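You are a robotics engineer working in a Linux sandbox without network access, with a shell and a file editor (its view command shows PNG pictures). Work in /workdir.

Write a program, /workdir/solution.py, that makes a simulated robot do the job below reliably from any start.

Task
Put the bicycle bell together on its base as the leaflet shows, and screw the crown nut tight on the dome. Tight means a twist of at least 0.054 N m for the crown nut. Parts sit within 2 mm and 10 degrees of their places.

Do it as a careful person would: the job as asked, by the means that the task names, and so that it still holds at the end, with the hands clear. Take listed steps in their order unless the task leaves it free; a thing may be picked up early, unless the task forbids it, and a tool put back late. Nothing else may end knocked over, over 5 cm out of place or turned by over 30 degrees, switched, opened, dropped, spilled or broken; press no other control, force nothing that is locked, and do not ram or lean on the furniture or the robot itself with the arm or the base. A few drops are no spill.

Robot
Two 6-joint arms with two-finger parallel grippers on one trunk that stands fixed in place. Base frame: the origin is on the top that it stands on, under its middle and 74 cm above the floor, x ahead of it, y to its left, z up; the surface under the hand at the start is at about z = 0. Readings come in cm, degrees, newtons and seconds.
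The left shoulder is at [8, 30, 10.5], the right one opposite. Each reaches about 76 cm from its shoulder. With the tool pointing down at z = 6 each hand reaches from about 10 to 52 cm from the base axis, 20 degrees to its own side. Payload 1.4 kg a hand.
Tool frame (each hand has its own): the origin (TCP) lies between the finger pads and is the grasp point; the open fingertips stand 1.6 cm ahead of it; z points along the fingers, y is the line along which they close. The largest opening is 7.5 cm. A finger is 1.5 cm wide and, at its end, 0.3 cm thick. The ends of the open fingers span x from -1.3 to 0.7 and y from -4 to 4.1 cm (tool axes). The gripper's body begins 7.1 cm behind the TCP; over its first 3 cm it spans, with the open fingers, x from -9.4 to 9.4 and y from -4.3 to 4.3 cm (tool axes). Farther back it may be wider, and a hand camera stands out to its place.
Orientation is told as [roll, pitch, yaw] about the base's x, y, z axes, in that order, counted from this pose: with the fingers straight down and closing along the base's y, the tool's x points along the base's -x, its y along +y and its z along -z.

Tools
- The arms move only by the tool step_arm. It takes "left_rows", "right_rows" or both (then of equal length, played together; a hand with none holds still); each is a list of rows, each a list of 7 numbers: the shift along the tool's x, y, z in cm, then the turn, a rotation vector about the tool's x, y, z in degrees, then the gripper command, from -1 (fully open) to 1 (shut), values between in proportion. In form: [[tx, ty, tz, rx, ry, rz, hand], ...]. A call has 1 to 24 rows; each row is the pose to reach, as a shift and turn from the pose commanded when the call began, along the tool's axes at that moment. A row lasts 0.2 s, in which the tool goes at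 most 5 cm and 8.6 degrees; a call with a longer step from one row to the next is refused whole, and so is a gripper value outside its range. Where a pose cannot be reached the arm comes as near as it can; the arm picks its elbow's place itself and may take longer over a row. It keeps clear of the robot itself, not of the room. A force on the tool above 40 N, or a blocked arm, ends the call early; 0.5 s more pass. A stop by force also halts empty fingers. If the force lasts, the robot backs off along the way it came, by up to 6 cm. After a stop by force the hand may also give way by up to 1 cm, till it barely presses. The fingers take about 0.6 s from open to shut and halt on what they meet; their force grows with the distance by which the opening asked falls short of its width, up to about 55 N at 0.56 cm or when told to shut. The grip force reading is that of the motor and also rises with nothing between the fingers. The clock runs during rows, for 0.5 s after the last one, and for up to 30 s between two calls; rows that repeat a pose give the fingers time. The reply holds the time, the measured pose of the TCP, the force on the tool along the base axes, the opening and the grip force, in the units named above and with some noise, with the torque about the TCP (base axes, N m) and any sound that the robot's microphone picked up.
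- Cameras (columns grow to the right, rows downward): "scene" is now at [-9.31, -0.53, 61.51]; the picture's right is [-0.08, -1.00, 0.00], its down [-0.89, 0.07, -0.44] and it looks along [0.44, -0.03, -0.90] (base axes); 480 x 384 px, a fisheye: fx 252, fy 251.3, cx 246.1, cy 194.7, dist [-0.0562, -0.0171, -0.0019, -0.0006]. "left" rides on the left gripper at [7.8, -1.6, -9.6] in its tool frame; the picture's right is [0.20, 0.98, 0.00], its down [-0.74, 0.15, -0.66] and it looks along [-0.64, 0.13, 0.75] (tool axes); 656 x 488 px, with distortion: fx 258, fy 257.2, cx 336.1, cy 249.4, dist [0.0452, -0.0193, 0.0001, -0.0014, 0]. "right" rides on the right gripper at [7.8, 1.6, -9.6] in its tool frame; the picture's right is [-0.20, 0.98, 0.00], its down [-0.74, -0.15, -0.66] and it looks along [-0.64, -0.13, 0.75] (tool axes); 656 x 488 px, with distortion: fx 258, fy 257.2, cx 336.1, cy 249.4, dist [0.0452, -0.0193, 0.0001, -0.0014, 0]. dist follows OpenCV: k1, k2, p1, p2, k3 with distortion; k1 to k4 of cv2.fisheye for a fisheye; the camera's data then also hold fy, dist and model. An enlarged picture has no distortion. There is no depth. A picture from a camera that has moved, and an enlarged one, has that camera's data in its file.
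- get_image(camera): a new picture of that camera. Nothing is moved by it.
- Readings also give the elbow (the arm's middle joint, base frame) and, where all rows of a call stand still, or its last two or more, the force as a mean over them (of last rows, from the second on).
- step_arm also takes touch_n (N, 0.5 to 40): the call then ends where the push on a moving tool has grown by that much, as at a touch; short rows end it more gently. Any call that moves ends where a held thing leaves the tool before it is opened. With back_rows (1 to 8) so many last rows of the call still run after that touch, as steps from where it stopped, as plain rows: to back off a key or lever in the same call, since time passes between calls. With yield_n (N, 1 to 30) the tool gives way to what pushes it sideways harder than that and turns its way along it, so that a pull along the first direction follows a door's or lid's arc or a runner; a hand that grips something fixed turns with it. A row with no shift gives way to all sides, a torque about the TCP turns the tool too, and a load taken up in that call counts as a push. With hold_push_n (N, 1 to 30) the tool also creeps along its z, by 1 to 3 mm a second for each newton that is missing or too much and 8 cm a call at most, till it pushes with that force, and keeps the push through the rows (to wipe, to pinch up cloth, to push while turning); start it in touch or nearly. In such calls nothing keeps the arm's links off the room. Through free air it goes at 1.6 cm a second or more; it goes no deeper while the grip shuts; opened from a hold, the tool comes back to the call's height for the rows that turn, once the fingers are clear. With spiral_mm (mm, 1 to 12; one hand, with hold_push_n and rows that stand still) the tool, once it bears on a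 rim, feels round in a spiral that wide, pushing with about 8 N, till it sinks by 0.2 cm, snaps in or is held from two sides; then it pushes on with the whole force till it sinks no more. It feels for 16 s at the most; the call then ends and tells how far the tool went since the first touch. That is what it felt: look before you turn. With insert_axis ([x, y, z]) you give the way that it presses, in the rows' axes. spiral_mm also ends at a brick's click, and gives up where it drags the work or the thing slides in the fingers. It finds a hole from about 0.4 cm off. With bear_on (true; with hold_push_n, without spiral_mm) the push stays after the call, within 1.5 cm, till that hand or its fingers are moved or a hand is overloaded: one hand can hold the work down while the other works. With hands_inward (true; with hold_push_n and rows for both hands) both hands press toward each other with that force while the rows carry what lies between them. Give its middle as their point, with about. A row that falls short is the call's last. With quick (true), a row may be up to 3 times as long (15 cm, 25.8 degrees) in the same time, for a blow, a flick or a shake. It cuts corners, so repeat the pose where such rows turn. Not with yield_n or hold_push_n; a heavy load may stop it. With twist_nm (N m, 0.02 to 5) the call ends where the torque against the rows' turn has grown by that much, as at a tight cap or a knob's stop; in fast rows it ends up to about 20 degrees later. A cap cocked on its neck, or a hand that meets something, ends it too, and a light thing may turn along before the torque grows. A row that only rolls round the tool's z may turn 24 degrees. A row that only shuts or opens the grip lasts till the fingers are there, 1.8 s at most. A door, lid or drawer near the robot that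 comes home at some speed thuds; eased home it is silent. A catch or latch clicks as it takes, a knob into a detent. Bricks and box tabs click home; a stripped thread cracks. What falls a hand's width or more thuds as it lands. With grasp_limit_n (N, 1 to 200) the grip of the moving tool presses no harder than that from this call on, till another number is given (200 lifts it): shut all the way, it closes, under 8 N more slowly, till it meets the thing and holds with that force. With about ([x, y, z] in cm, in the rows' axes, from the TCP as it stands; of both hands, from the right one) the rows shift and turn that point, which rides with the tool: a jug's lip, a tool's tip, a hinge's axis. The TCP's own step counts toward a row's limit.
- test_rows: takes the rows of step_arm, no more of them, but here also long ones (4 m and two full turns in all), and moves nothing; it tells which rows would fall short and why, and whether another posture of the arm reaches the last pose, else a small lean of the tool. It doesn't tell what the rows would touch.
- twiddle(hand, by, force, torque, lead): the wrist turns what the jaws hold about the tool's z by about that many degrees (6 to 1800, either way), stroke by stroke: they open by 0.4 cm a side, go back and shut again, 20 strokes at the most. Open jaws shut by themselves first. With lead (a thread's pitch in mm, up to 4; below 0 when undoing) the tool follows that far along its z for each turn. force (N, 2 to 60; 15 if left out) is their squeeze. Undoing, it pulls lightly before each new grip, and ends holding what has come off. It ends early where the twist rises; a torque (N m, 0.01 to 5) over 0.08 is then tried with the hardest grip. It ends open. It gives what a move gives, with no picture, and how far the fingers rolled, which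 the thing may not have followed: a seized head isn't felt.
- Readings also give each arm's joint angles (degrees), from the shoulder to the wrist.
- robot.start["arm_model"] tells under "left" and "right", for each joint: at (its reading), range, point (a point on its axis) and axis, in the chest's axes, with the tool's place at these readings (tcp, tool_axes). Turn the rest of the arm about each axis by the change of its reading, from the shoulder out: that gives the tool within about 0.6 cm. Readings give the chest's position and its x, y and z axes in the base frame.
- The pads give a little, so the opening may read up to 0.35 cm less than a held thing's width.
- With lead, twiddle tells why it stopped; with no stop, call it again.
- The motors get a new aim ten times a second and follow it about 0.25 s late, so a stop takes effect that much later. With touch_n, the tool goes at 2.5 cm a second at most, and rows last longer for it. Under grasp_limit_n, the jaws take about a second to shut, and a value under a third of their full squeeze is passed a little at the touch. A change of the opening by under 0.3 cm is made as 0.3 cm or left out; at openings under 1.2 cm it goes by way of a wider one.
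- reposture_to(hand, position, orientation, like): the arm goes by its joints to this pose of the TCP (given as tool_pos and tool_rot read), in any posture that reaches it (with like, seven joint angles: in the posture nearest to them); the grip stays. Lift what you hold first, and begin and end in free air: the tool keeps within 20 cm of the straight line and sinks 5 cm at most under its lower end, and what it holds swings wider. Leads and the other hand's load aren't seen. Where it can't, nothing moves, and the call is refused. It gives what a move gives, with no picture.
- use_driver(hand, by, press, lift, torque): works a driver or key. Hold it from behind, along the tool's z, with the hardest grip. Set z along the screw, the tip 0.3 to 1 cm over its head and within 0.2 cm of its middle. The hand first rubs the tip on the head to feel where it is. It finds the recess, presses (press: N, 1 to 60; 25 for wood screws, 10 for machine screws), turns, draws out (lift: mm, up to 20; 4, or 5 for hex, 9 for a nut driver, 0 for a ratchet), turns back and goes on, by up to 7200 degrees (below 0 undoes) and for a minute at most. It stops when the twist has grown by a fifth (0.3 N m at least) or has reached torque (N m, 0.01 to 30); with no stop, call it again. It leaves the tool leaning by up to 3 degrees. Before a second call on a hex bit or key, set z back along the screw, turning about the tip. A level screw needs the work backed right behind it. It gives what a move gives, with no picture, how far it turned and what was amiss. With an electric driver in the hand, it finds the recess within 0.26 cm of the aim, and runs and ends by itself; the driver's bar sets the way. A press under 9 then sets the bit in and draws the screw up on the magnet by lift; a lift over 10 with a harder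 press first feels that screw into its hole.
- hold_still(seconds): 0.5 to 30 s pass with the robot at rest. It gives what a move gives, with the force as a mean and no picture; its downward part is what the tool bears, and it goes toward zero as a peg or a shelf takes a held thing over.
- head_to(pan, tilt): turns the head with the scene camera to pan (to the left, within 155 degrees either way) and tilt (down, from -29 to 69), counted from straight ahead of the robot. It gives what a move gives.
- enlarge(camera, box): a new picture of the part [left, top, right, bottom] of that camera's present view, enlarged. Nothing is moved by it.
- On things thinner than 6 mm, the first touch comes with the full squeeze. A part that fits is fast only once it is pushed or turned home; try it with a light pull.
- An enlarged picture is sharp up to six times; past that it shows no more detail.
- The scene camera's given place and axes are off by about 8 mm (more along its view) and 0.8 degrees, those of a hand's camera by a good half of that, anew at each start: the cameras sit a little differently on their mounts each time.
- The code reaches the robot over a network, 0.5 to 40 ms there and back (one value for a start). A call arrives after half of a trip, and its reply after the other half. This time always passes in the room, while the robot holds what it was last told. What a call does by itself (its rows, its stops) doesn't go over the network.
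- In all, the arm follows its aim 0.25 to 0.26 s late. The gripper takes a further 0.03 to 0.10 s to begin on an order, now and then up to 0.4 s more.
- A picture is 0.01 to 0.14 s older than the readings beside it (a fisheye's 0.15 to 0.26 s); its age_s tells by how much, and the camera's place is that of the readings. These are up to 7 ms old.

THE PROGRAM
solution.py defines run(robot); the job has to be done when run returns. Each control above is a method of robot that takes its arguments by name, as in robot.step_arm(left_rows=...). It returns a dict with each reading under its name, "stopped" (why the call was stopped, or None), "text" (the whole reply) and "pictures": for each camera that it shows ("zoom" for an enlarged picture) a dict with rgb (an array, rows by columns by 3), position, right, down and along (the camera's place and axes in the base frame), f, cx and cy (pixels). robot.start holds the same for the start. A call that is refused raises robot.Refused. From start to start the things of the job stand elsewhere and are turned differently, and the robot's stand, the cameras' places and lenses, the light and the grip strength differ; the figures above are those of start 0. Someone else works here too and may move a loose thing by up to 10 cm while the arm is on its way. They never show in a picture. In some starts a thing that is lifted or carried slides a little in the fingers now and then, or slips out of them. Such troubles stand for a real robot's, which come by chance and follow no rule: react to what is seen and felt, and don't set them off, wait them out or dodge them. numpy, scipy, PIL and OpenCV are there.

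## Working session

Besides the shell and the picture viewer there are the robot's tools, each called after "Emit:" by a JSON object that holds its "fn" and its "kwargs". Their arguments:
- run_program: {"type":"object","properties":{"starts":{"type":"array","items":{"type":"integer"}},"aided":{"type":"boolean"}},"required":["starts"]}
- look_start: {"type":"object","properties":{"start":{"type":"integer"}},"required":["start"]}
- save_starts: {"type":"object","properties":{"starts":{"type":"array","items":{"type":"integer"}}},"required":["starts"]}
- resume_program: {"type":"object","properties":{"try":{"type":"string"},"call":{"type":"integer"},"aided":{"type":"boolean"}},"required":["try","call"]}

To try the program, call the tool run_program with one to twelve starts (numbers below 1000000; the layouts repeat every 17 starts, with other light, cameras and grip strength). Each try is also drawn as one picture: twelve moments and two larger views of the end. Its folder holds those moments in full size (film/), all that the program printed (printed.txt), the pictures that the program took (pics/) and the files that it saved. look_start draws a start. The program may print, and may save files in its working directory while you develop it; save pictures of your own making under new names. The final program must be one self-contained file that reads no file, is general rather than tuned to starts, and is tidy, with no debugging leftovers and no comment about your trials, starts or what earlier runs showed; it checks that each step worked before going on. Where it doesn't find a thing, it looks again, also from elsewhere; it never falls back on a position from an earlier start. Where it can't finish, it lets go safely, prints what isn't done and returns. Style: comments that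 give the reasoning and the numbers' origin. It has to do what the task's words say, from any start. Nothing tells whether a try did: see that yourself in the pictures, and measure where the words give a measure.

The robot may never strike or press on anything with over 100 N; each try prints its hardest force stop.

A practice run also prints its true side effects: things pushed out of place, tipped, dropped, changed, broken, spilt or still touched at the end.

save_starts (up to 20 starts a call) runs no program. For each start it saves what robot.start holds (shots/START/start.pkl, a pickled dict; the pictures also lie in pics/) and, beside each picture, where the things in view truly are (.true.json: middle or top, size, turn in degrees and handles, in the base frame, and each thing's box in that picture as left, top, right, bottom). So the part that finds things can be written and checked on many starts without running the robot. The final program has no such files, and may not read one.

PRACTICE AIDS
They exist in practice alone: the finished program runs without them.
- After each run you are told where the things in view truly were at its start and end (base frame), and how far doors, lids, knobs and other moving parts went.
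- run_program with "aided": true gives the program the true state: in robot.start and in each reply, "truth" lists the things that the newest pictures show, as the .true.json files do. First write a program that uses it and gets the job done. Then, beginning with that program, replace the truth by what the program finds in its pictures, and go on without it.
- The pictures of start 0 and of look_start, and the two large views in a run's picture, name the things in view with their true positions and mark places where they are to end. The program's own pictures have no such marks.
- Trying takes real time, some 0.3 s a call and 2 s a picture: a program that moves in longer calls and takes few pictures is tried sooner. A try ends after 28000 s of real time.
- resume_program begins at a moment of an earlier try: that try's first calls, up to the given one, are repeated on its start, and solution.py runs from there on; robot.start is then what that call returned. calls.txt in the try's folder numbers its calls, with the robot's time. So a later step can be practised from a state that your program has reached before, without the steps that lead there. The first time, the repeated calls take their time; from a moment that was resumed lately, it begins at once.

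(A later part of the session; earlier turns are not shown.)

```bash
cd /workdir; cat src/40*.py src/50*.py
```

```text
# ----------------------------------------------------------------------------------------------
# The arms: their kinematics, what their readings get wrong, and their moves.
# ----------------------------------------------------------------------------------------------

class Trouble(Exception):
    """A step didn't work out."""


class Chain:
    """An arm's joints as robot.start gives them. Its methods work on many poses at once."""

    def __init__(self, start, side):
        model, chest = start["arm_model"][side], pose(start["chest position"], np.transpose(start["chest axes"]))
        used = norm(model["axis"], axis=1) > 0.5
        self.rest, self.limits = np.array(model["at"])[used], np.array(model["range"])[used]
        self.points = apply(chest, np.array(model["point"])[used])
        self.axes = unit(np.array(model["axis"])[used] @ chest[:3, :3].T)
        self.tool = chest @ pose(model["tcp"], Rotation.from_matrix(np.transpose(model["tool_axes"])).as_matrix())
        self.crosses = np.cross(np.eye(3), self.axes[:, None])

    def forward(self, angles):
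        """The tool's poses, and a point on each joint's axis and that axis."""
        turns = np.radians(np.atleast_2d(angles) - self.rest)[..., None, None]
        spins = np.eye(3) + np.sin(turns) * self.crosses + (1 - np.cos(turns)) * (self.crosses @ self.crosses)
        T, points, axes = np.tile(np.eye(4), (len(turns), 1, 1)), [], []
        for spin, point, axis in zip(spins.swapaxes(0, 1), self.points, self.axes):
            points.append(T[:, :3, :3] @ point + T[:, :3, 3])
            axes.append(T[:, :3, :3] @ axis)
            T[:, :3, :3] = T[:, :3, :3] @ spin
            T[:, :3, 3] = points[-1] - T[:, :3, :3] @ point
        return T @ self.tool, np.stack(points, 1), np.stack(axes, 1)

    def inverse(self, poses):
        """Joint angles in the posture of the start, by Newton's method; NaN where there are none."""
        poses = np.reshape(poses, (-1, 4, 4))
        angles = np.tile(self.rest, (len(poses), 1))
        # The first and the last joint are nearly upright, so they start out from the bearing and the yaw.
        swing = np.degrees(np.arctan2(*(poses[:, :2, 3] - self.points[0, :2]).T[::-1]))
        angles[:, 0] += swing
        angles[:, -1] += wrap(swing - yaw_of(poses @ inv(self.tool)))
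        busy = np.arange(len(poses))
        for _ in range(25):
            T, points, axes = self.forward(angles[busy])
            turn = Rotation.from_matrix(poses[busy, :3, :3] @ T[:, :3, :3].swapaxes(1, 2)).as_rotvec()
            miss = np.c_[poses[busy, :3, 3] - T[:, :3, 3], 10 * turn]
            J = np.concatenate([np.cross(axes, T[:, None, :3, 3] - points), 10 * axes], 2)
            step = np.linalg.solve(J @ J.swapaxes(1, 2) + 1e-3 * np.eye(6), J @ miss[..., None])[..., 0]
            angles[busy] += np.degrees(step * 0.4 / np.maximum(np.abs(step).max(1, keepdims=True), 0.4))
            busy = busy[norm(miss, axis=1) > 1e-2]
            if not len(busy):
                break
        angles[busy] = np.nan
        return self.rest + wrap(angles - self.rest)

    def leeway(self, angles):
        """The degrees that the tightest joint has left."""
        return np.nan_to_num(np.minimum(angles - self.limits[:, 0], self.limits[:, 1] - angles).min(-1), nan=-99)


class Arm:
    """One arm. Poses given to it and told by it are true ones, unless they are called readings or aims.

    The readings' errors are learnt by a Kalman filter from every sight of the bell's base. Its state
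    holds an offset for each joint, a shift and turn of the whole arm, one of the hand, and the play
    of the joints, which is forgotten as the arm moves. With their spreads as below, that tells the
    hand's place to about 0.5 mm and 0.15 degrees.
    """

    SPREAD = np.array([0.5, 0.5, 0.7, 3.0, 1.5, 2.0, 2.0, 1.5, 0.3, 0.8, 0.6, 2.0,
                       0.1, 0.1, 0.2, 0.4, 0.4, 0.4, 0.06, 0.06, 0.04, 0.15, 0.15, 0.15])
    PLAY = slice(18, 24)

    def __init__(self, robot, side):
        self.robot, self.side, self.chain = robot, side, Chain(robot.start, side)
        self.state, self.covariance = np.zeros(24), np.diag(self.SPREAD ** 2)
        self.lens, self.cast = robot.start["pictures"][side], np.zeros(2)
        self.outward = np.sign(self.chain.points[0, 1])
        self.angles = None
        self.read(robot.start)
        self.aim, self.opening = self.reading, 7.5
        self.mount = inv(self.reading) @ camera_pose(self.lens)

    def read(self, reply):
        turn = Rotation.from_euler("xyz", reply[self.side + "_tool_rot"], degrees=True).as_matrix()
        self.reading = pose(reply[self.side + "_tool_pos"], turn @ FINGERS_DOWN)
        self.width, self.force = reply[self.side + "_gripper_width"], np.array(reply[self.side + "_ft_force"])
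        self.twist = -self.reading[:3, 2] @ reply[self.side + "_ft_torque"]
        before, self.angles = self.angles, self.chain.inverse(self.reading)[0]
        if before is not None:
            kept = np.ones(24)
            kept[self.PLAY] = np.exp(-norm(self.angles - before) / 8.0)
            self.state *= kept
            self.covariance = self.covariance * np.outer(kept, kept) + np.diag(self.SPREAD ** 2 * (1 - kept ** 2))

    def ends(self, state):
        """The errors of the whole arm and of the hand, as poses."""
        shoulder = self.chain.points[0]
        return (pose(shoulder + state[6:9] + state[18:21], state[9:12]) @ pose(-shoulder),
                pose(state[12:15], state[15:18] + state[21:24]))

    def poses_at(self, angles, state=None):
        state = self.state if state is None else state
        whole, hand = self.ends(state)
        return whole @ self.chain.forward(angles + state[:6])[0] @ hand

    def angles_for(self, poses):
        whole, hand = self.ends(self.state)
        return self.chain.inverse(inv(whole) @ np.array(poses) @ inv(hand)) - self.state[:6]

    @property
    def tool(self):
        return self.poses_at(self.angles)[0]

    def solid(self, angles=None):
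        """The hand and, roughly, the links."""
        angles = self.angles if angles is None else angles
        joints = self.chain.forward(angles)[1][0]
        solid = (fingers(self.width) + block(BODY_LOW, BODY_HIGH)).at(self.poses_at(angles)[0])
        for start, end in zip(joints[:4], joints[1:5]):
            solid += tube(start, end, ARM_RADIUS)
        return solid.mute()

    def doubt(self, shift, yaw):
        """Allows for the base, which poses are counted from, to have moved on the table by about that much."""
        self.covariance[[6, 7, 11], [6, 7, 11]] += np.square([shift, shift, yaw])

    def learn(self, bell, fit):
        """Takes in that the base, whose pose is `bell`, seemed to be at fit.T."""
        seen = inv(self.tool) @ fit.T
        for _ in range(2):
            def miss(state):
                return offset(bell, self.poses_at(self.angles, state)[0] @ seen)
            H = np.stack([miss(self.state + step) - miss(self.state) for step in np.eye(24) * 0.01], 1) / 0.01
            gain = self.covariance @ H.T @ inv(H @ self.covariance @ H.T + 2 * fit.covariance)
            self.state = self.state - gain @ miss(self.state)
            self.covariance = self.covariance - gain @ H @ self.covariance

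    def look(self, point, span):
        """An enlarged picture around the point, or None if that is out of view."""
        camera = self.tool @ self.mount
        box = box_around(self.lens, camera, point, span)
        if box is None:
            return None
        return Picture(self.robot.enlarge(camera=self.side, box=box)["pictures"]["zoom"], camera, self.cast)

    def play(self, aims, opening=None, **options):
        """Sends the motors through the aims, one a row. Tells whether all rows were played."""
        self.opening = self.opening if opening is None else opening
        grip = float(np.clip(1 - self.opening / 3.75, -1, 1))
        for first in range(0, len(aims), 24):
            rows = [[*map(float, offset(self.aim, aim)), grip] for aim in aims[first:first + 24]]
            try:
                reply = self.robot.step_arm(**{self.side + "_rows": rows}, **options)
            except self.robot.Refused as refusal:
                raise Trouble(f"a move was refused: {refusal}") from None
            self.read(reply)
            self.aim = aims[first + len(rows) - 1]
            if reply["stopped"] or "out of reach" in reply["text"]:
                note("stopped", reply["text"])
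                self.aim = self.reading
                return False
        return True

    def follow(self, corners, pace=3.0, rest=1, **options):
        """Goes straight, in joint angles, from corner to corner, by about `pace` cm a row at the most."""
        aims, here = [], self.chain.inverse(self.aim)[0]
        for corner in corners:
            fine = self.chain.forward(np.linspace(here, corner, 9))[0]
            steps = np.array([offset(a, b) for a, b in zip(fine, fine[1:])])
            # A row may go 5 cm and 8.6 degrees; 2 degrees count as 1 cm.
            rows = int(8 * max(norm(steps[:, :3], axis=1).max(), norm(steps[:, 3:], axis=1).max() / 2) / pace) + 1
            aims += list(self.chain.forward(np.linspace(here, corner, rows + 1)[1:])[0])
            here = corner
        return self.play(aims + aims[-1:] * rest, **options)

    def move(self, T, pace=2.0, **options):
        """A short move to a true pose, straight in the room."""
        aim = self.chain.forward(self.angles_for(T))[0][0]
        if np.isnan(aim).any():
            raise Trouble(f"the {self.side} hand can't reach {np.round(T[:3, 3], 1)}")
        return self.glide(aim, pace, **options)

    def glide(self, aim, pace=2.0, **options):
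        way = offset(self.aim, aim)
        rows = int(max(norm(way[:3]), norm(way[3:]) / 2) / pace) + 1
        aims = [self.aim @ pose(way[:3] * k / rows, way[3:] * k / rows) for k in range(1, rows + 1)]
        return self.play(aims + [aim], **options)

    def nudge(self, shift, turn=(0, 0, 0), pivot=None, **options):
        """Moves the aim by so much, along and about the room's axes.

        The hand's lag behind its aim is kept, as friction needs it, but no more of it than makes about
        5 N: the arm gives 1 mm for 2 N downward and for 0.7 N sideways.
        """
        tool, lag = self.tool, self.aim[:3, 3] - self.reading[:3, 3]
        shift = shift + np.clip(lag, (-0.6, -0.6, -0.25), (0.6, 0.6, 1.5)) - lag
        pivot = tool[:3, 3] if pivot is None else pivot
        return self.glide(self.aim @ inv(tool) @ pose(pivot + shift, turn) @ pose(-pivot) @ tool, **options)

    def settle(self, T, point, tolerance=0.03, tries=6):
        """Corrects the aim until the tool's `point` is where pose T has it: friction leaves it about 1 mm off."""
        for attempt in range(tries):
            here = apply(self.tool, point)
            miss, turn = apply(T, point) - here, rotvec(T[:3, :3] @ self.tool[:3, :3].T)
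            if norm(miss) < tolerance and norm(turn) < 0.6:
                return True
            self.nudge(miss * (1.0 if attempt == 0 else 0.7), turn * (norm(turn) > 0.4), here)
        return False

    def open_to(self, opening):
        self.play([self.aim] * 3, min(opening, 7.5))

    def grasp(self, force):
        self.play([self.aim] * 3, 0.0, grasp_limit_n=force)


# ----------------------------------------------------------------------------------------------
# What stands in the way, and how far a hand keeps from it.
# ----------------------------------------------------------------------------------------------


def outside(*beyond):
    """The distance from a convex body, given how far a point lies beyond each of its faces."""
    beyond = np.stack(beyond)
    return np.sqrt((np.maximum(beyond, 0) ** 2).sum(0)) + np.minimum(beyond.max(0), 0)


def box_gap(points, low, high):
    return outside(*np.moveaxis(np.maximum(low - points, points - high), -1, 0))


def hand_gap(points, narrow, wide):
    """The distance of points, in the tool's axes, from a hand whose fingers move between two openings."""
    x, y, z = np.moveaxis(points, -1, 0)
    back, inner, outer = (np.interp(z, FINGER[:, 0], FINGER[:, k]) for k in (1, 2, 3))
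    # The fingers' ends are said to reach x = 0.7; the factors allow for the slant of the back and outer faces.
    finger = outside(z - TIP, FINGER[0, 0] - z, x - 0.7, 0.75 * (back - x), narrow / 2 + inner - np.abs(y),
                     0.95 * (np.abs(y) - wide / 2 - outer))
    return np.minimum(finger, box_gap(points, BODY_LOW, BODY_HIGH))


def in_axes_of(poses, points):
    return ((points - poses[:, None, :3, 3]) @ poses[:, :3, :3]).astype(np.float32)


class Room:
    """The things around the hands, each as a cloud of points."""

    def __init__(self):
        self.clouds = {"mast": MAST.dots(1.0)}
        self.board = None

    def floor(self, points, inset=0.0):
        """The height of the board or the table under each point."""
        on_board = (np.abs(apply(inv(self.board), points)[..., :2]) < BOARD_HALF - inset).all(-1)
        return np.where(on_board, BOARD_TOP - TABLE_TOP, 0.0)

    def grounded(self, part, T, eye):
        """The pose, slid along the line of sight to the nearest place where table, board or pegs bear the part.

        One picture tells little about distance. Board and pegs count as a bit smaller than they are, so
        that a part which lies against them isn't taken to lie on them.
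        """
        shifts = np.outer(np.arange(-2.0, 2.0, 0.04), unit(apply(T, part.middle) - eye))
        points = apply(T, part.dots[::2]) + shifts[:, None]
        floor, on_board = self.floor(points, 0.3), apply(inv(self.board), points)[..., :2]
        for x, y, radius, top in PEGS:
            floor += top * (norm(on_board - (x, y), axis=-1) < radius - 0.05)
        free = (points[..., 2] - floor).min(1)
        borne = shifts[(free >= 0) & (free < 0.04)]
        return shifted(T, borne[norm(borne, axis=1).argmin()]) if len(borne) else T

    def cloud(self, without=None):
        return np.concatenate([points for name, points in self.clouds.items() if name != without])

    def headroom(self, tools, wide):
        """How far the hand's lowest corner is above the floor, for each pose."""
        ends = np.array([(x, y * side, z) for z, back, _, y in FINGER[-3:] for x in (back, FRONT) for side in (1, -1)])
        ends = ends + np.broadcast_to(wide, len(tools))[:, None, None] * np.sign(ends) * (0, 0.5, 0)
        body = np.broadcast_to(list(product(*zip(BODY_LOW, BODY_HIGH + UP))), (len(tools), 8, 3))
        corners = np.concatenate([ends, body], 1) @ tools[:, :3, :3].swapaxes(1, 2) + tools[:, None, :3, 3]
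        return (corners[..., 2] - self.floor(corners)).min(1)

    def gaps(self, tools, narrow, wide, without=None):
        """For poses that lie close together, how far the fingers keep from all things; the body keeps 0.5 cm more."""
        tips = tools[:, :3, 3] + TIP * tools[:, :3, 2]
        points = self.cloud(without)
        points = points[points[:, 2] > tips[:, 2].min() - 1.0]
        far = norm(points - tips.mean(0), axis=1)
        points = np.concatenate([points[far < 4.5], thinned(points[far < 24], 0.8)])
        narrow, wide = (np.broadcast_to(w, len(tools))[:, None].astype(np.float32) for w in (narrow, wide))
        gaps = []
        for k in range(0, len(tools), 50):
            seen = in_axes_of(tools[k:k + 50], points)
            gap = hand_gap(seen, narrow[k:k + 50], wide[k:k + 50]) - np.clip(-0.25 * (seen[..., 2] + 3), 0, 0.5)
            gaps.append(gap.min(1, initial=9.0))
        return np.concatenate(gaps)

    def arm_gaps(self, arm, angles):
        """How far the forearm and wrist keep from all things, for each set of joint angles."""
        joints = arm.chain.forward(angles)[1]
        spots = np.concatenate([joints[:, 2:5], (joints[:, 2:3] + joints[:, 3:4]) / 2], 1)
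        return cKDTree(thinned(self.cloud(), 1.5)).query(spots)[0].min(1) - ARM_RADIUS

    def clearance(self, arm, angles, load=None):
        """The least distance of hand, load and arm from all things, for each set of joint angles."""
        tools = arm.poses_at(angles)
        gaps = np.minimum(self.headroom(tools, arm.width), self.arm_gaps(arm, angles))
        points = thinned(self.cloud(load and load.part.name), 0.5)
        for k, tool in enumerate(tools):
            seen = apply(inv(tool), points[norm(points - tool[:3, 3], axis=1) < 23])
            gaps[k] = hand_gap(seen, arm.width, max(arm.width, arm.opening)).min(initial=gaps[k])
            if load:
                dots = load.part.dots
                gaps[k] = box_gap(apply(inv(load.held), seen), dots.min(0), dots.max(0)).min(initial=gaps[k])
        return gaps

    def path_gap(self, arm, corners, load=None):
        """By how much straight lines in joint angles keep further from all things than the 1.2 cm they should."""
        angles = np.concatenate([np.linspace(a, b, int(np.abs(b - a).max() / 1.5) + 3)
                                 for a, b in zip(corners, corners[1:])])
        gaps = self.clearance(arm, angles, load)
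        # Where the path begins or ends close to something, it only has to come no closer.
        way = np.r_[0, np.cumsum(norm(np.diff(arm.poses_at(angles)[:, :3, 3], axis=0), axis=1))]
        wanted = np.minimum(1.2, np.minimum(gaps[0] - 0.15 + 0.2 * way, gaps[-1] - 0.15 + 0.2 * (way[-1] - way)))
        return (gaps - wanted).min()
```

```bash
cd /workdir; cat src/55*.py src/60*.py
```

```text
# ----------------------------------------------------------------------------------------------
# Choosing a hand, a grip and a way.
# ----------------------------------------------------------------------------------------------

TAKE_PLAY, RELEASE_PLAY = 0.7, 0.4  # how much wider than the part the fingers are before and after holding it
MOST_LEAN = 43.0  # beyond that, the gripper's body comes lower than its fingertips


class Plan:
    """A way to move a part: the arm, its grip in the part's frame, and the part's poses before and after."""

    def __init__(self, arm, grip, width, start, goal, merit):
        self.arm, self.grip, self.width, self.start, self.goal, self.merit = arm, grip, width, start, goal, merit


def rate_tools(room, arm, part, tools, widths, play, lift):
    """How good each pose of the tool is for taking or leaving the part; -inf where it can't be had.

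    The hand has to reach that pose and one `lift` above it.
    """
    merits, lean = np.full(len(tools), -np.inf), angle_between(tools[:, :3, 2], -UP)
    k = np.nonzero(lean < MOST_LEAN)[0]
    k = k[room.headroom(tools[k], widths[k] + play) > 0.03]
    if not len(k):
        return merits
    angles = arm.angles_for(tools[k])
    leeway = np.minimum(arm.chain.leeway(angles), arm.chain.leeway(arm.angles_for(shifted(tools[k], UP * lift))))
    k, angles, leeway = (values[leeway > 2.0] for values in (k, angles, leeway))
    if not len(k):
        return merits
    # The fingertips may come close to what lies below them, but should keep off what lies beside them.
    low, beside, above = (room.gaps(shifted(tools[k], UP * h), widths[k], widths[k] + play, part.name)
                          for h in (0, 0.25, 1.2))
    beside = np.minimum(beside, above)
    merit = 4.0 * np.minimum(beside, 0.25) + 0.04 * np.minimum(leeway, 12) - 0.015 * lean[k]
    merits[k] = np.where((low > 0.02) & (beside > 0.04) & (room.arm_gaps(arm, angles) > 0), merit, -np.inf)
    return merits


def rate_grips(room, arm, part, poses, usable, play, lift):
    """The same for each usable grip of the part, in each of its poses."""
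    merits = np.full((len(part.grips), len(poses)), -np.inf)
    tools = (poses[None] @ part.grips[usable, None]).reshape(-1, 4, 4)
    widths = np.repeat(part.widths[usable], len(poses))
    merits[usable] = rate_tools(room, arm, part, tools, widths, play, lift).reshape(-1, len(poses))
    return merits


class Picks:
    """All the ways in which the hands can take a part from where it lies."""

    def __init__(self, room, arms, part, start):
        self.room, self.part, self.starts = room, part, start @ part.spins
        self.merits = {arm: rate_grips(room, arm, part, self.starts, np.ones(len(part.grips), bool), TAKE_PLAY, 1.5)
                       for arm in arms}

    def plan(self, goal, lift, usable=True):
        """The best way to bring the part to that pose with one grip, or None."""
        part, goals, plans = self.part, goal @ self.part.spins, []
        for arm, taking in self.merits.items():
            putting = rate_grips(self.room, arm, part, goals, (taking.max(1) > -np.inf) & usable, RELEASE_PLAY, lift)
            # With the fingers closing along x, the other hand's camera sees between them from the side.
            putting += 0.3 * np.abs(part.grips[:, :3, 1] @ goals[:, 0, :3].T)
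            merits = taking.max(1) + putting.max(1) - part.flaws
            k = merits.argmax()
            if merits[k] > -np.inf:
                plans.append(Plan(arm, part.grips[k], part.widths[k], self.starts[taking[k].argmax()],
                                  goals[putting[k].argmax()], merits[k]))
        return max(plans, key=lambda plan: plan.merit, default=None)


def free_spots(room, part):
    """Up to four level places with room around them, near the middle of both hands' reach."""
    spots = np.array(list(product(np.arange(16, 40, 2.0), np.arange(-24, 25, 2.0), [0.0])))
    around = spots[:, None] + at_height(circle(part.size / 2 + 1.5, n=8), 0)
    floors = room.floor(around)
    spots[:, 2] = floors[:, 0]
    things = room.cloud(part.name)
    free = cKDTree(things[things[:, 2] < 12, :2]).query(spots[:, :2])[0] - part.size / 2
    merits = np.where((np.ptp(floors, axis=1) == 0) & (free > 1.5), np.minimum(free, 6), -np.inf)
    merits -= 0.3 * norm(spots[:, :2] - (28, 0), axis=1)
    chosen = []
    while len(chosen) < 4 and merits.max() > -np.inf:
        chosen.append(spots[merits.argmax()])
        merits[norm(spots - chosen[-1], axis=1) < 7] = -np.inf
    return chosen


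def stops(room, part, T):
    """Poses to lay a part down in on its way from pose T: upright if it may be, else less far from upright."""
    spots, now = free_spots(room, part), T[2, :3]
    for rest in sorted(part.rests, key=lambda up: -up[2]):
        if rest[2] < now[2] - 0.3:
            break
        # A hand turns a part by some 75 degrees between two places; over the last 25 it falls by itself.
        rest = max(part.spins[:, :3, :3] @ rest, key=lambda up: up @ now)
        short = np.clip(angle_between(rest, now) - 75, 0, None)
        if short < 30:
            up = rotmat(short * unit(turn_between(rest, now))) @ rest
            for spot in spots:
                yield shifted(part.lying(up, range(0, 360, 30)), spot + 0.12 * UP)


def within_reach(arm, T):
    """Joint angles for the pose, leaning the fingers outward about their tips as far as the wrist's limit asks."""
    tip = apply(T, TIP * UP)
    axis = unit(np.cross(tip - arm.chain.points[0], UP))
    angles = arm.angles_for([pose(tip, axis * lean) @ pose(-tip) @ T for lean in np.arange(0, 40, 1.5)])
    good = arm.chain.leeway(angles) > 1.0
    if not good.any():
        raise Trouble(f"the {arm.side} hand can't reach {np.round(tip, 1)}")
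    return angles[good.argmax()]


def raised(arm, angles, height):
    """The posture with the shoulder turned up until the TCP is at that height; that never hits the wrist's limit."""
    options = angles - np.outer(np.arange(0, 60, 1.0), np.eye(6)[1])
    high = arm.poses_at(options)[:, 2, 3] >= height
    return options[high.argmax() if high.any() else -1]


def find_way(room, arm, goal, load=None):
    """Corners, in joint angles, of a free way to the goal posture: straight, or over and before the things between."""
    here = arm.angles
    if room.path_gap(arm, [here, goal], load) > 0:
        return [goal]
    for back, height in product((0, 5, 12), (7, 10, 13, 16, 20)):
        ends, tops = [], []
        for T in arm.poses_at([here, goal]):
            # The leaflet stands behind everything else, so a way nearer to the robot passes it.
            T, nearer = shifted(T, UP * np.clip(height - T[2, 3], 0, 7)), (-np.clip(T[0, 3] - 22, 0, back), 0, 0)
            ends.append(within_reach(arm, T))
            tops.append(raised(arm, within_reach(arm, shifted(T, nearer)), height))
        way = [ends[0], *tops, ends[1], goal]
        if room.path_gap(arm, [here] + way, load) > 0:
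            return way
    raise Trouble(f"the {arm.side} hand has no free way")


# ----------------------------------------------------------------------------------------------
# The job.
# ----------------------------------------------------------------------------------------------

def note(*words):
    pass


class Hold:
    """A part in a hand: `held` is its pose in the tool's axes."""

    def __init__(self, arm, part, held, width):
        self.arm, self.part, self.held, self.width = arm, part, held, width

    @property
    def place(self):
        return self.arm.tool @ self.held


class Job:
    def __init__(self, robot):
        self.robot, self.room, self.parts = robot, Room(), kit()
        self.arms = [Arm(robot, side) for side in ("left", "right")]
        self.bell = None
        self.places, self.fitted = {}, []  # each part's last known pose; the parts that are in

    def other(self, arm):
        return self.arms[1 - self.arms.index(arm)]

    def set_bell(self, T):
        self.bell = self.room.board = T
        dots, pegs = BASE.dots(0.12), BOARD.dots(0.25)
        self.room.clouds["base"] = apply(T, np.r_[dots[dots[:, 2] > -0.3], thinned(dots, 0.4)])
        self.room.clouds["pegs"] = apply(T, pegs[pegs[:, 2] > BOARD_TOP + 0.1])

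    def set_place(self, part, T):
        self.places[part] = T
        self.room.clouds[part.name] = apply(T, part.dots)

    def screens(self, near=None, without=None):
        """What may hide a thing from a camera: the fingers, and the parts near it."""
        solid = fingers(self.arms[0].width).at(self.arms[0].tool) + fingers(self.arms[1].width).at(self.arms[1].tool)
        for part, T in self.places.items():
            if part is not without and norm(T[:3, 3] - near) < 8:
                solid += part.solid.at(T)
        return solid

    def travel(self, arm, goal, load=None):
        if not arm.follow(find_way(self.room, arm, goal, load)):
            raise Trouble(f"the {arm.side} hand was stopped on its way")

    def park(self, arm):
        if np.abs(arm.angles - arm.chain.rest).max() > 2:
            self.travel(arm, arm.chain.rest)

    def find_fingers(self, arm):
        """Learns where the camera sits on the hand, from the fingers in its picture."""
        arm.open_to(4.9)
        tool = arm.tool
        picture = arm.look(apply(tool, 0.6 * UP), 3.6)
        axes = picture.camera[:3, :3].T
        guesses = [shifted(tool, axes[2] * depth) for depth in (0, -0.6, 0.6, -1.2, 1.2)]
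        fit = search([picture], fingers(arm.width), guesses, 1.5 * axes[:2], (0.5, 0.5, 0.5, 0.4, 0.15, 0.4))[0]
        note("fingers", arm.side, fit, tool)
        if fit.support < 0.55:
            return False
        arm.mount = inv(fit.T) @ picture.camera
        return True

    def sight(self, arm, height=0.5, span=3.6, unsure=False):
        """A picture of the base whose camera is placed by the base in it; the arm learns from it."""
        picture = arm.look(apply(self.bell, height * UP), span)
        if picture is None:
            raise Trouble(f"the base is out of the {arm.side} camera's view")
        screens, fit = self.screens(self.bell[:3, 3]), Fit(self.bell)
        if not unsure:
            fit = search([picture], BASE, [self.bell], flat(0.5), (0.3, 0.3, 0.3, 0.5, 0.5, 0.5), screens, tries=1)[0]
        if fit.support < 0.6:
            guesses = [self.bell @ level(0, 0, z, yaw) for yaw in (0, -5, 5) for z in (0, -1, 1)]
            fit = search([picture], BASE, guesses, flat(4.0), (2, 2, 2, 6, 6, 6), screens)[0]
            fit = refine([picture], BASE, fit.T, (2, 2, 2, 6, 6, 6), screens, reaches=(5, 3))
        note("base", arm.side, fit, self.bell, [picture], BASE, screens)
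        if fit.support < 0.5:
            raise Trouble("the base isn't where it was")
        arm.learn(self.bell, fit)
        picture.camera = self.bell @ inv(fit.T) @ picture.camera
        return picture

    def calibrate(self, arm):
        """Looks at the base from several sides, which shows what the arm's readings get wrong."""
        side = np.sign(arm.chain.points[0, 1])
        for x, y, z, yaw, pitch in ((-4, 12, 17, -45, -20), (-9, 4, 16, 0, -15), (0, 10, 16, -90, -15), (-4, 5, 14, -30, -5)):
            T = hand_pose(self.bell[:3, 3] * (1, 1, 0) + (x, side * y, z), side * yaw, pitch)
            self.travel(arm, within_reach(arm, T))
            self.sight(arm, -1.0, 7.0, unsure=True)

    def stand_by(self, arm):
        """Brings a hand to where its camera sees the cup from the side, clear of the other hand."""
        side = np.sign(arm.chain.points[0, 1])
        T = hand_pose(self.bell[:3, 3] * (1, 1, 0) + (-1, side * 22, 15), -side * 90, -15)
        if norm(arm.tool[:3, 3] - T[:3, 3]) > 3:
            arm.opening = 7.5
            self.travel(arm, within_reach(arm, T))

    def seat_of(self, part):
        """Where the part belongs, given how those before it lie."""
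        lever, spring, gear, link, rotor, ring, other_ring, dome, nut = self.parts
        if part is spring:
            hook = apply(inv(self.bell) @ self.places[lever], np.r_[LEVER_HOOK, 0])[:2]
            return self.bell @ level(*(hook + SPRING_PIN) / 2, 0.255, bearing(SPRING_PIN - hook))
        if part in (ring, other_ring):
            along = self.bell @ level(0, 0, ROTOR_DECK, yaw_of(inv(self.bell) @ self.places[rotor]))
            return along @ level(RING_PIN if part is ring else -RING_PIN, 0, 0)
        return self.bell @ {lever: level(*LEVER_PIN, 0), gear: level(*GEAR_PIN, 0),
                            link: level(*(LEVER_PIN + GEAR_PIN) / 2, 0.6, bearing(GEAR_PIN - LEVER_PIN)),
                            rotor: level(0, 0, 0, 90), dome: level(0, 0, 0.29), nut: level(0, 0, 2.43)}[part]

    def examine(self, arm, part, T, radius, doubt, yaws=(0,)):
        """Fits a part that lies near pose T in a new picture of that hand's camera."""
        middle = apply(T, part.solid.middle())
        picture = arm.look(middle, 0.6 * part.solid.size() + radius)
        if picture is None:
            return Fit(T)
        screens = self.screens(middle, part)
        fit = search([picture], part.solid, [T @ level(0, 0, 0, yaw) for yaw in yaws], flat(radius), doubt, screens)[0]
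        note("part", part.name, fit, T, [picture], part.solid, screens)
        return fit

    def take(self, part, plan):
        arm, T = plan.arm, plan.start
        self.park(self.other(arm))
        arm.opening = min(7.5, plan.width + 2.5)
        self.travel(arm, within_reach(arm, shifted(T @ plan.grip, 3 * UP)))
        fit = self.examine(arm, part, T, 1.5, (1, 1, 0.15, 1, 1, 5), (0, -4, 4, -8, 8))
        if fit.support < 0.5:
            raise Trouble(f"the {part.name} isn't where it was seen")
        T = fit.T
        for height in (1.0, 0.0):
            tool = shifted(T @ plan.grip, height * UP)
            arm.move(tool, opening=min(7.5, plan.width + TAKE_PLAY + height))
            arm.settle(tool, TIP * UP, 0.04 + 0.1 * height)
            fit = self.examine(arm, part, T, 0.25, (0.2, 0.2, 0.07, 0.7, 0.7, 2))
            if fit.support > 0.45:
                T = fit.T
        arm.settle(T @ plan.grip, TIP * UP, 0.04)
        held = inv(arm.tool) @ T
        arm.grasp(20)
        note("grasped", arm.width, plan.width, offset(inv(plan.grip), held))
        arm.nudge(1.5 * UP, pace=0.5)
        if abs(arm.width - plan.width) > 0.4:
            raise Trouble(f"the {part.name} isn't in the hand")
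        return Hold(arm, part, held, plan.width)

    def watch(self, arm, part, T, radius, lean=0.0):
        """Fits a part at the base, near pose T, in the pictures of both hands' cameras."""
        self.set_place(part, T)
        height = np.clip(apply(inv(self.bell) @ T, part.solid.middle())[2], 0.5, 2.2)
        span = 3.6 + (1.5 if part.name in ("bell dome", "crown nut") else 0)
        pictures = [self.sight(hand, height, span) for hand in (arm, self.other(arm))]
        screens = self.screens(T[:3, 3], part) + BASE.at(self.bell)
        turns = [np.zeros(3)] + ([*np.eye(3) * lean, *np.eye(3) * -lean] if lean else [])
        fit = search(pictures, part.solid, [turned(T, part.solid.middle(), turn) for turn in turns], np.eye(3) * radius,
                     (0.2, 0.2, 0.2, 2, 2, 2), screens, tries=len(turns) + 2)[0]
        note("watch", part.name, fit, T, pictures, part.solid, screens)
        return fit

    def check_hold(self, hold, seat, radius=0.2, lean=0.0):
        """Measures anew how the part sits in the fingers; tells how far it is from its seat."""
        arm, part = hold.arm, hold.part
        fit = self.watch(arm, part, hold.place, radius, lean)
        if fit.support < 0.5:
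            fit = self.watch(arm, part, hold.place, 0.7, 6.0)
        if fit.support < 0.4 or abs(arm.width - hold.width) > 0.4:
            raise Trouble(f"the {part.name} isn't in the fingers as it was")
        note("   at", offset(seat, fit.T), "in hand", offset(hold.place, fit.T), "lag", arm.reading[:3, 3] - arm.aim[:3, 3], arm.force, arm.width)
        hold.held = inv(arm.tool) @ fit.T
        return (apply(seat, part.holes) - apply(fit.T, part.holes))

    def line_up(self, hold, seat):
        """Brings the part's holes to just above the pins."""
        arm, part = hold.arm, hold.part
        above = shifted(seat, (part.rise + 0.12) * UP)
        arm.move(shifted(above, 0.1 * UP) @ inv(hold.held))
        for _ in range(5):
            arm.settle(above @ inv(hold.held), apply(hold.held, part.holes.mean(0)), 0.025)
            miss = self.check_hold(hold, seat)
            if norm(miss[:, :2], axis=1).max() < 0.04 and tilt_of(inv(seat) @ hold.place) < 2.0:
                break

    def lower(self, hold, seat, height):
        """Lowers the part to that height above its seat, rubbing it round if it sticks. Tells whether it got there."""
        arm, part = hold.arm, hold.part
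        miss = apply(seat, part.holes) - apply(hold.place, part.holes)
        for radius in (0, 0, 0.1, 0.17):
            arm.nudge(miss.mean(0) + height * UP, pace=0.3)
            if radius:
                arm.play([shifted(arm.aim, np.r_[step, 0]) for step in circle(radius, n=9, span=(0, 360))] + [arm.aim] * 2)
            miss = self.check_hold(hold, seat)
            if -miss[:, 2].min() < height + 0.1:
                return True
        return False

    def insert(self, hold, seat):
        arm, part = hold.arm, hold.part
        self.set_place(part, hold.place)
        above = shifted(seat, (self.bell[2, 3] + POST_TOP + 0.5 - seat[2, 3]) * UP)
        self.travel(arm, within_reach(arm, above @ inv(hold.held)), (part, hold.held))
        self.stand_by(self.other(arm))
        self.check_hold(hold, seat, 0.4, 3.0)
        for _ in range(3):
            self.line_up(hold, seat)
            if self.lower(hold, seat, max(part.drop, part.rise - 0.3)):
                break
        else:
            raise Trouble(f"the {part.name} doesn't go on")
        for height in np.arange(part.drop, part.rise - 0.35, 0.6)[::-1]:
            if not self.lower(hold, seat, height):
                break

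    def let_go(self, hold):
        arm = hold.arm
        arm.open_to(hold.width + RELEASE_PLAY)
        rise = self.bell[2, 3] + POST_TOP + 0.7 - apply(arm.tool, TIP * UP)[2]
        arm.follow([within_reach(arm, shifted(arm.tool, h * UP)) for h in np.linspace(0, max(rise, 1.5), 4)[1:]], pace=1.0)
```

View /workdir/start0/pics/000_scene.png

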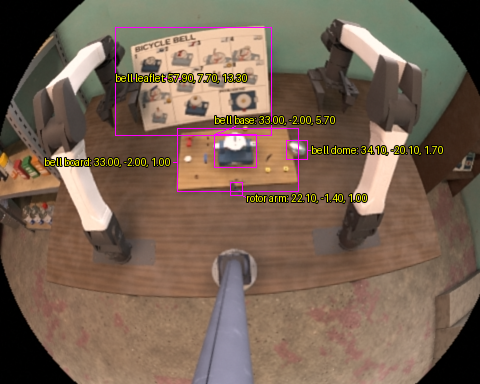

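```bash
cd /workdir; for f in env x3 x4 x5 x6; do echo "#### $f"; cat dev/$f.py; done
```

```text
#### env
import sys,glob,pickle,json,time,os; sys.path.insert(0,'/workdir')
from mont import mont
for f in sorted(glob.glob('/workdir/src/*.py')): exec(compile(open(f).read(),f,'exec'))
exec(open('/workdir/dev/tools.py').read()); exec(open('/workdir/dev/calib2.py').read())
np.set_printoptions(precision=3,suppress=True,linewidth=170)
def P_(n,camera=None):
    p=load(n)
    if 'dist' in p and p.get('model')!='fisheye':
        K=np.array([[p['f'],0,p['cx']],[0,p['fy'],p['cy']],[0,0,1.]]); p['rgb']=cv2.undistort(p['rgb'],K,np.array(p['dist'],float))
    return Picture(p,camera_pose(p) if camera is None else camera)
class Fake:
    def __init__(s,st): s.start=pickle.load(open(f'/workdir/shots/{st}/start.pkl','rb'))
_small={}
def noted(run,n):
    """pictures of note n of a run, with the cameras as the program had them"""
    cams,name,T,T0=pickle.load(open(f'{run}/n{n:03d}.pkl','rb'))[:4]
    if run not in _small:
        fs=sorted(glob.glob(run+'/pics/*_zoom.png')); _small[run]=(fs,np.array([cv2.resize((cv2.imread(f)/255.)**.7,(40,30),interpolation=cv2.INTER_AREA).ravel() if cv2.imread(f) is not None else 0 for f in fs]))
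    fs,S=_small[run]; out=[]
    for k,c in enumerate(cams):
        im=cv2.resize(cv2.imread(f'{run}/n{n:03d}_{k}.jpg')/255.,(40,30),interpolation=cv2.INTER_AREA).ravel()
        out.append(P_(fs[np.abs(S-im).sum(1).argmin()],c[0]))
    return out,T,T0
SURVEY=sorted(glob.glob('/workdir/runs/019_start*'))
def survey(d):
    out,TR=pickle.load(open(d+'/survey.pkl','rb')); pics=[]
    for n,(kind,data,cam) in enumerate(out):
        data=dict(data,rgb=cv2.imread(f'{d}/s{n:02d}.png')[:,:,::-1]); p=Picture(data,cam); p.kind=kind; p.data=data; pics.append(p)
    st=int(d.split('start')[1])%17
    for c in('scene','left','right'):
        for x in json.load(open(f'/workdir/shots/{st}/pics/000_{c}.true.json'))['things']: TR.setdefault(x['name'],x)
    b=TR['bell base']['centre']; return pics,TR,level(b[0],b[1],7.2)
def true_poses(TR,W):
    def tp(n,z):
        x=TR.get(n); return None if x is None else level(x['centre'][0],x['centre'][1],x['centre'][2]-z,x['yaw'])
    return [W@level(6.5,13.5,-5.5),tp('lever spring',.3),W@level(-1,13.5,-5.7),W@level(-1,8.5,-5.5),tp('rotor arm',.95),W@level(-6.2,-8.5,-5.5),W@level(-6.2,-13.5,-5.5),tp('bell dome',1.07),tp('crown nut',.5)]
#### x3
import pickle,time
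np.set_printoptions(precision=2,suppress=True,linewidth=200)
LOGF=open('log.txt','w'); NN=[0]
def log(*a): print(*a,file=LOGF,flush=True)
def bgr(pic,gamma=.7): return np.clip((pic.rgb/255)**gamma*255,0,255).astype(np.uint8)[:,:,::-1].copy()
def note(*w):
    if len(w)>2 and isinstance(w[2],Fit):
        f=w[2]; NN[0]+=1; log(f'#{NN[0]}',w[0],w[1],f'sup {f.support:.2f} n {f.count}',offset(w[3],f.T))
        if len(w)>4 and (w[0]!='base' or f.support<.6):
            for k,pic in enumerate(w[4]):
                im=bgr(pic); P=visible_edges(pic,w[5],f.T,w[6],250)[2]
                for u in np.round(pic.pixels(apply(f.T,P))).astype(int): im[u[1],u[0]]=(0,255,0)
                cv2.imwrite(f'n{NN[0]:03d}_{k}.jpg',im,[1,93])
            pickle.dump(([(p.camera,p.f,p.centre,p.rgb.astype(np.uint8)) for p in w[4]] if 0 else [(p.camera,p.f,p.centre) for p in w[4]],w[1],f.T,w[3]),open(f'n{NN[0]:03d}.pkl','wb'))
    else: log(*w)
def truth(robot,name): return ([t for t in robot.start['truth'] if t['name']==name]+[None])[0]
def rpy_of(T): return Rotation.from_matrix(T[:3,:3]@FINGERS_DOWN).as_euler('xyz',degrees=True).round(0)
#### x4
def run(robot):
    J=Job(robot); b=truth(robot,'bell base')['centre']; W=level(b[0],b[1],7.2); J.set_bell(W)
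    def tp(n,z):
        x=truth(robot,n); return None if x is None else level(x['centre'][0],x['centre'][1],x['centre'][2]-z,x['yaw'])
    starts=[W@level(6.5,13.5,-5.5),tp('lever spring',.3),W@level(-1,13.5,-5.7),W@level(-1,8.5,-5.5),tp('rotor arm',.95),W@level(-6.2,-8.5,-5.5),W@level(-6.2,-13.5,-5.5),tp('bell dome',1.07),tp('crown nut',.5)]
    for p,s in zip(J.parts,starts):
        if s is not None: J.set_place(p,s)
    for a in J.arms: J.find_fingers(a)
    for a in J.arms: J.calibrate(a); J.park(a)
    for p in J.parts:
        if p not in J.places: continue
        seat=J.seat_of(p); G=shifted(seat,p.drop*UP); use=None if 'nut' not in p.name else p.grips[:,2,2]<-.999
        pl=plan_move(J.room,J.arms,p,J.places[p],G,p.rise-p.drop+.3,use)
        if pl is None: log('NO PLAN',p.name); J.places.pop(p) if 'rotor' not in p.name else 0; continue
        log('PLAN',p.name,pl.arm.side,round(pl.merit,2),rpy_of(pl.start@pl.grip),rpy_of(pl.goal@pl.grip),apply(pl.grip,(0.06,0,TIP)))
        hold=J.take(p,pl); seat=shifted(pl.goal,-p.drop*UP); arm=pl.arm
        J.insert(hold,seat)
        if 'nut' in p.name:
            for k in range(4):
                r=J.robot.twiddle(hand=arm.side,by=720,force=15,torque=.07,lead=.7); log(r['text']); arm.read(r); arm.aim=arm.reading
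                f=J.watch(arm,p,seat,.5); log('NUT',offset(seat,f.T))
                if r['stopped']: break
        J.let_go(hold); f=J.watch(arm,p,seat,.3,4); log('FINAL',p.name,offset(seat,f.T)); print(p.name,offset(seat,f.T)); J.set_place(p,f.T)
#### x5
def run(robot):
    J=Job(robot); b=truth(robot,'bell base')['centre']; W=level(b[0],b[1],7.2); J.set_bell(W)
    A=J.arms[1]; J.find_fingers(A); J.calibrate(A); w=4.0; A.open_to(w)
    top=apply(W,(0,0,3.2)); yaw=-40; R=hand_pose((0,0,0),yaw)[:3,:3]
    def tool_for(p): return pose(top-R@np.array(p,float),R)   # post top at tool point p
    def probe(name,p0,d):
        d=np.array(d,float); T=tool_for(p0)
        A.follow([within_reach(A,shifted(T,UP*(TIP+.8-p0[2])))]); A.move(T); A.settle(T,UP*TIP,.05); lag0=A.reading[:3,3]-A.aim[:3,3]
        for k in range(14):
            A.nudge(-R@d*.12); lag=(A.reading[:3,3]-A.aim[:3,3]-lag0)@(R@d)
            if lag>.3: break
        pic=J.sight(A); tool=pic.camera@inv(A.mount); p=apply(inv(tool),top); ax=inv(tool)[:3,2]
        log('PROBE',name,'h',round(TIP-p[2],2),'x',round(p[0],2),'u',round(abs(p[1])-A.width/2,2),'lag',round(lag,2),'F',A.force,'axis',ax)
        A.move(T); A.follow([within_reach(A,shifted(T,UP*(TIP+.8-p0[2])))])
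    for h in (.25,.6,1.,1.4,1.8,2.15): probe('outer',(0,w/2+.2+.35+.35*h+.3,TIP-h),(0,-1,0))
    for h in (1.4,2.15): probe('outer back',(-.8*h+.1,w/2+.2+.35+.35*h+.3,TIP-h),(0,-1,0))
    for h in (.3,1.,2.1): probe('inner',(0,w/2-.6,TIP-h),(0,1,0))
    for h in (.25,1.,2.1): probe('front',(1.5,w/2+.15+.1*h,TIP-h),(-1,0,0))
    for h in (.25,.6,1.2,2.1): probe('back',(-1.6-.9*h,w/2+.15+.1*h,TIP-h),(1,0,0))
    for x in (-.3,.1,.45): probe('tip',(x,w/2+.15,TIP+.5),(0,0,-1))
#### x6
def run(robot):
    J=Job(robot); b=truth(robot,'bell base')['centre']; W=level(b[0],b[1],7.2); J.set_bell(W); out=[]; TR={t['name']:t for t in robot.start['truth']}
    def keep(kind,data,camera,reply=None):
        n=len(out); cv2.imwrite(f's{n:02d}.png',data['rgb'][:,:,::-1]); out.append((kind,{k:v for k,v in data.items() if k!='rgb'},camera))
        for t in (reply or {}).get('truth',[]): TR.setdefault(t['name'],t)
    robot.head_to(pan=0,tilt=55); r=robot.get_image(camera='scene'); lens=r['pictures']['scene']; cam=camera_pose(lens); keep('lens',lens,cam,r)
    for kind,pt,span in [('wide',(38,0,0),30),('base',(b[0],b[1],3),15)]+[('tile',(x,b[1]+y,0),10) for x in(10,26,44) for y in(-21,0,21)]:
        r=robot.enlarge(camera='scene',box=box_around(lens,cam,pt,span)); d=r['pictures']['zoom']; keep(kind,d,camera_pose(d),r)
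    for a in J.arms: J.find_fingers(a)
    for a in J.arms:
        side=np.sign(a.chain.points[0,1]); a.opening=7.5
        for x,y,yaw in ((-4,12,-45),(6,8,-80)):
            J.travel(a,within_reach(a,hand_pose((b[0]+x,b[1]+side*y,16),side*yaw,-5)))
            try: J.sight(a,-1,7,True)
            except Trouble as t: print(t)
            cam=a.tool@a.mount; ahead=unit(-a.tool[:3,0]*(1,1,0)); right=np.cross(ahead,UP)
            for u,v in ((5,-10),(5,10),(20,0)):
                box=box_around(a.lens,cam,cam[:3,3]*(1,1,0)+u*ahead+v*right,10)
                if box is None: continue
                r=robot.enlarge(camera=a.side,box=box); d=r['pictures']['zoom']
                keep(a.side,d,cam,r)
        J.park(a)
    pickle.dump((out,TR),open('survey.pkl','wb'))
```

```bash
cd /workdir; for f in f3 f4 f1 t2; do echo "#### $f"; cat dev/$f.py; done; ls runs/019_start102 | head -50; ls runs/013_start12 | head -30; nproc; free -m
```

```text
#### f3
__name__='x'; exec(open('/workdir/dev/f4.py').read()); kinds=sys.argv[1].split(',')
for d in [SURVEY[int(k)] for k in sys.argv[2:]] or SURVEY:
    t0=time.time(); pics,TR,W,screens=prep(d); use=[p for p in pics[3:] if p.kind in kinds]; TP=true_poses(TR,W); out=[]; scr={}
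    for part,T in [list(zip(parts,TP))[k] for k in (0,2,3,4,5,6,7,8,1)]:
        c=sorted([(s,k,px) for k,p in enumerate(use) for s,px in patches(p,part.colour,part.girth,screens) if p.inside(px,12)],key=lambda x:-x[0]); done=[]; best=None; false=-1
        for s,k,px in c:
            p=use[k]; g=p.ground(px,.5); g=p.ground(px,room.floor(g)+.5); g[2]-=.5
            if any(norm(g-h)<1. for h in done) or norm(g[:2])<6.5 or norm(np.abs(g[:2])-(6,30))<12 or g[0]>W[0,3]+20: continue
            done.append(g); f=identify(p,part,g,.3*part.size+.3,screens)[0]; G=room.grounded(part,f.T,p.camera[:3,3])
            e=min(norm(apply(G,part.middle)-apply(X,part.middle)) for q,X in zip(parts,TP) if X is not None and q.name[-4:]==part.name[-4:]) if T is not None else 9
            if e>1.5: false=max(false,f.score)
            if best is None or f.score>best[0]: best=(f.score,e,G,len(done))
            if len(done)>=5: break
        if best is None: out.append(part.name.split()[-1]+' none'); continue
        if best[0]>.3: screens+=part.solid.at(best[2])
        out.append(f"{part.name.split()[-1]} {'' if best[1]<1.5 else '!!'}{best[0]:.2f} #{best[3]} e{best[1]:.1f} t{tilt_of(best[2]):.0f}"+(f" f{false:.2f}" if false>.2 else ''))
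    print(d[-3:],round(time.time()-t0),'|'.join(out))
#### f4
exec(open('/workdir/dev/env.py').read())
parts=kit(); room=Room()
def prep(d):
    pics,TR,W=survey(d); room.board=W
    f=search([pics[2]],BASE+BOARD,[W],flat(3),(2,2,1,.8,.8,1))[0]; f=refine(pics[1:3],BASE+BOARD,f.T,(2,2,1,.8,.8,1),prior=W)
    for p in pics[1:12]: p.camera=W@inv(f.T)@p.camera
    for k in ('tile','left','right'):
        c=colour_cast(pics[1] if k=='tile' else [p for p in pics if p.kind==k][0],W)
        for p in pics: 
            if p.kind==k: p.cast=c
    L=TR['bell leaflet']; LT=level(*L['centre'][:2],0,L['yaw']+90)@level(-9.65,0,0)
    rb=Fake(int(d.split('start')[1])%17); arms=[Arm(rb,s) for s in('left','right')]
    return pics,TR,W,BASE.at(W)+LEAFLET.at(LT)+arms[0].solid()+arms[1].solid()
def chip(p,part,T,label,screens=None,n=160):
    c=p.pixels(apply(T,part.middle)); r=max(40,int(p.f[0]/norm(T[:3,3]-p.camera[:3,3])*part.size*.8)); z=n/(2*r)
    im=cv2.warpAffine(np.uint8(255*(p.rgb/255)**.7)[:,:,::-1],np.array([[z,0,n/2-z*c[0]],[0,z,n/2-z*c[1]]]),(n,n),flags=cv2.INTER_CUBIC)
    for u in ((p.pixels(apply(T,visible_edges(p,part.solid,T,screens,70)[2]))-c)*z+n/2).round().astype(int):
        if 0<=u.min() and u.max()<n: im[u[1],u[0]]=(0,255,0)
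    cv2.putText(im,label,(2,11),0,.38,(0,255,255)); return im
if __name__=='__main__':
  rows=[]
  for k,pi in [(0,1),(1,1),(6,1),(11,1),(11,4),(6,7),(9,7)]:
    pics,TR,W,screens=prep(SURVEY[k]); part=parts[pi]; use=pics[3:12]
    c=sorted([(s,k,px) for k,p in enumerate(use) for s,px in patches(p,part.colour,part.girth,screens) if p.inside(px,12)],key=lambda x:-x[0]); row=[]; done=[]
    for s,k,px in c:
        p=use[k]; g=p.ground(px,.5); g=p.ground(px,room.floor(g)+.5); g[2]-=.5
        if any(norm(g-h)<1.5 for h in done): continue
        done.append(g); f=identify(p,part,g,.3*part.size+.3,screens)[0]; row.append(chip(p,part,f.T,f'{s:.2f} {f.support:.2f} {f.score:.2f} {g[0]:.0f},{g[1]:.0f}',screens))
        if len(row)==10: break
    print(len(c),TR[part.name]['centre'],apply(f.T,part.middle)); rows+=row+[row[0]*0]*(10-len(row))
  mont(rows,'pics/m.png',10)
#### f1
exec(open('/workdir/dev/env.py').read())
def tints(picture):
    tones = np.log(cv2.GaussianBlur(picture.rgb, (0, 0), 1.0) + 8.0)
    light = tones.mean(2)
    small = cv2.resize(light, (60, 60), interpolation=cv2.INTER_AREA)
    around = cv2.medianBlur(np.uint8(small * 40), 21).astype(np.float32) / 40
    return np.stack([tones[..., 0] - tones[..., 1], tones[..., 2] - tones[..., 1], light - cv2.resize(around, light.shape[::-1])], -1)
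COL=dict(red=((.55,-9,-9),(9,9,9)),blue=((-9,.08,-9),(-.08,9,9)),brass=((-.1,-9,-9),(.55,-.5,9)),cream=((-.05,-.25,.3),(.2,.05,9)),black=((-.1,-9,-9),(.3,9,-.2)),grey=((-.2,-.13,-9),(.15,.3,0)),chrome=((-9,-.15,0),(.12,9,9)))
rows=[]
for d,n in [(SURVEY[0],7),(SURVEY[3],8),(SURVEY[6],7),(SURVEY[8],6),(SURVEY[2],13),(SURVEY[9],19)]:
    pics,TR,W=survey(d); p=pics[n]; t=tints(p); rows.append(cv2.resize(p.rgb.astype(np.uint8)[:,:,::-1],(240,240)))
    for k,(lo,hi) in COL.items():
        m=((t>lo)&(t<hi)).all(-1); im=cv2.resize(np.uint8(m)*255,(240,240),interpolation=cv2.INTER_AREA)[:,:,None].repeat(3,2).copy(); cv2.putText(im,k,(3,12),0,.5,(0,255,255)); cv2.rectangle(im,(0,0),(239,239),(255,0,0)); rows.append(im)
mont(rows,'pics/m.png',8); print(p.rgb.shape)
#### t2
exec(open('/workdir/dev/env.py').read())
t=time.time(); parts=kit(); print('kit',time.time()-t,[len(p.dots) for p in parts],[len(p.grips) for p in parts])
def rpy_of(T): return Rotation.from_matrix(T[:3,:3]@FINGERS_DOWN).as_euler('xyz',degrees=True).round(0)
for st in map(int,sys.argv[1:]):
    rb=Fake(st); arms=[Arm(rb,s) for s in('left','right')]; tr={}
    for c in('scene','left','right'):
        for x in json.load(open(f'shots/{st}/pics/000_{c}.true.json'))['things']: tr[x['name']]=x
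    b=tr['bell base']['centre']; W=level(b[0],b[1],7.2); room=Room(); room.board=W
    d=BASE.dots(.12); room.clouds['base']=apply(W,np.r_[d[d[:,2]>-.3],thinned(d,.5)]); room.clouds['board']=apply(W,BOARD.dots(.3)); room.clouds['board']=room.clouds['board'][room.clouds['board'][:,2]>1]
    def tp(n,z): 
        x=tr.get(n); return None if x is None else level(x['centre'][0],x['centre'][1],x['centre'][2]-z,x['yaw'])
    starts=[W@level(6.9,13.5,-5.5),tp('lever spring',.3),W@level(-1,13.5,-5.7),W@level(-1,8.5,-5.5),tp('rotor arm',.95),W@level(-6.2,-8.5,-5.5),W@level(-6.2,-13.5,-5.5),tp('bell dome',1.07),tp('crown nut',.5)]
    goals=[level(-1.3,0,0),level(.05,1.2,.255,9.1),level(.3,-1.38,0),level(-.5,-.69,.6,-40.8),level(0,0,0,90),level(0,1.6,1.3),level(0,-1.6,1.3),level(0,0,.29),level(0,0,2.43)]
    print('start',st,b)
    for p,s,g in zip(parts,starts,goals):
        if s is not None:
            t=time.time(); G=W@shifted(g,UP*p.drop); use=None if 'nut' not in p.name else p.grips[:,2,2]<-.999
            pl=plan_move(room,arms,p,s,G,p.rise-p.drop+.3,use)
            if pl is None: print('  ',p.name,'NONE',s[:3,3])
            else: print('  ',p.name,pl.arm.side,round(pl.merit,2),'pick',rpy_of(pl.start@pl.grip),'place',rpy_of(pl.goal@pl.grip),'tip',apply(pl.grip,(0.06,0,TIP)).round(2),pl.width,round(time.time()-t,1),'s')
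        room.clouds[p.name]=apply(W@g,p.dots)
calls.txt
film
film.png
log.txt
pics
printed.txt
s00.png
s01.png
s02.png
s03.png
s04.png
s05.png
s06.png
s07.png
s08.png
s09.png
s10.png
s11.png
s12.png
s13.png
s14.png
s15.png
s16.png
s17.png
s18.png
s19.png
s20.png
s21.png
s22.png
solution.py
survey.pkl
calls.txt
film
film.png
log.txt
n011.pkl
n011_0.jpg
n012.pkl
n012_0.jpg
n013.pkl
n013_0.jpg
n016.pkl
n016_0.jpg
n016_1.jpg
n019.pkl
n019_0.jpg
n019_1.jpg
n022.pkl
n022_0.jpg
n022_1.jpg
n025.pkl
n025_0.jpg
n025_1.jpg
n028.pkl
n028_0.jpg
n028_1.jpg
n029.pkl
n029_0.jpg
n030.pkl
n030_0.jpg
n031.pkl
2
               total        used        free      shared  buff/cache   available
Mem:            3984         329        3474          13         403        3654
Swap:              0           0           0
```

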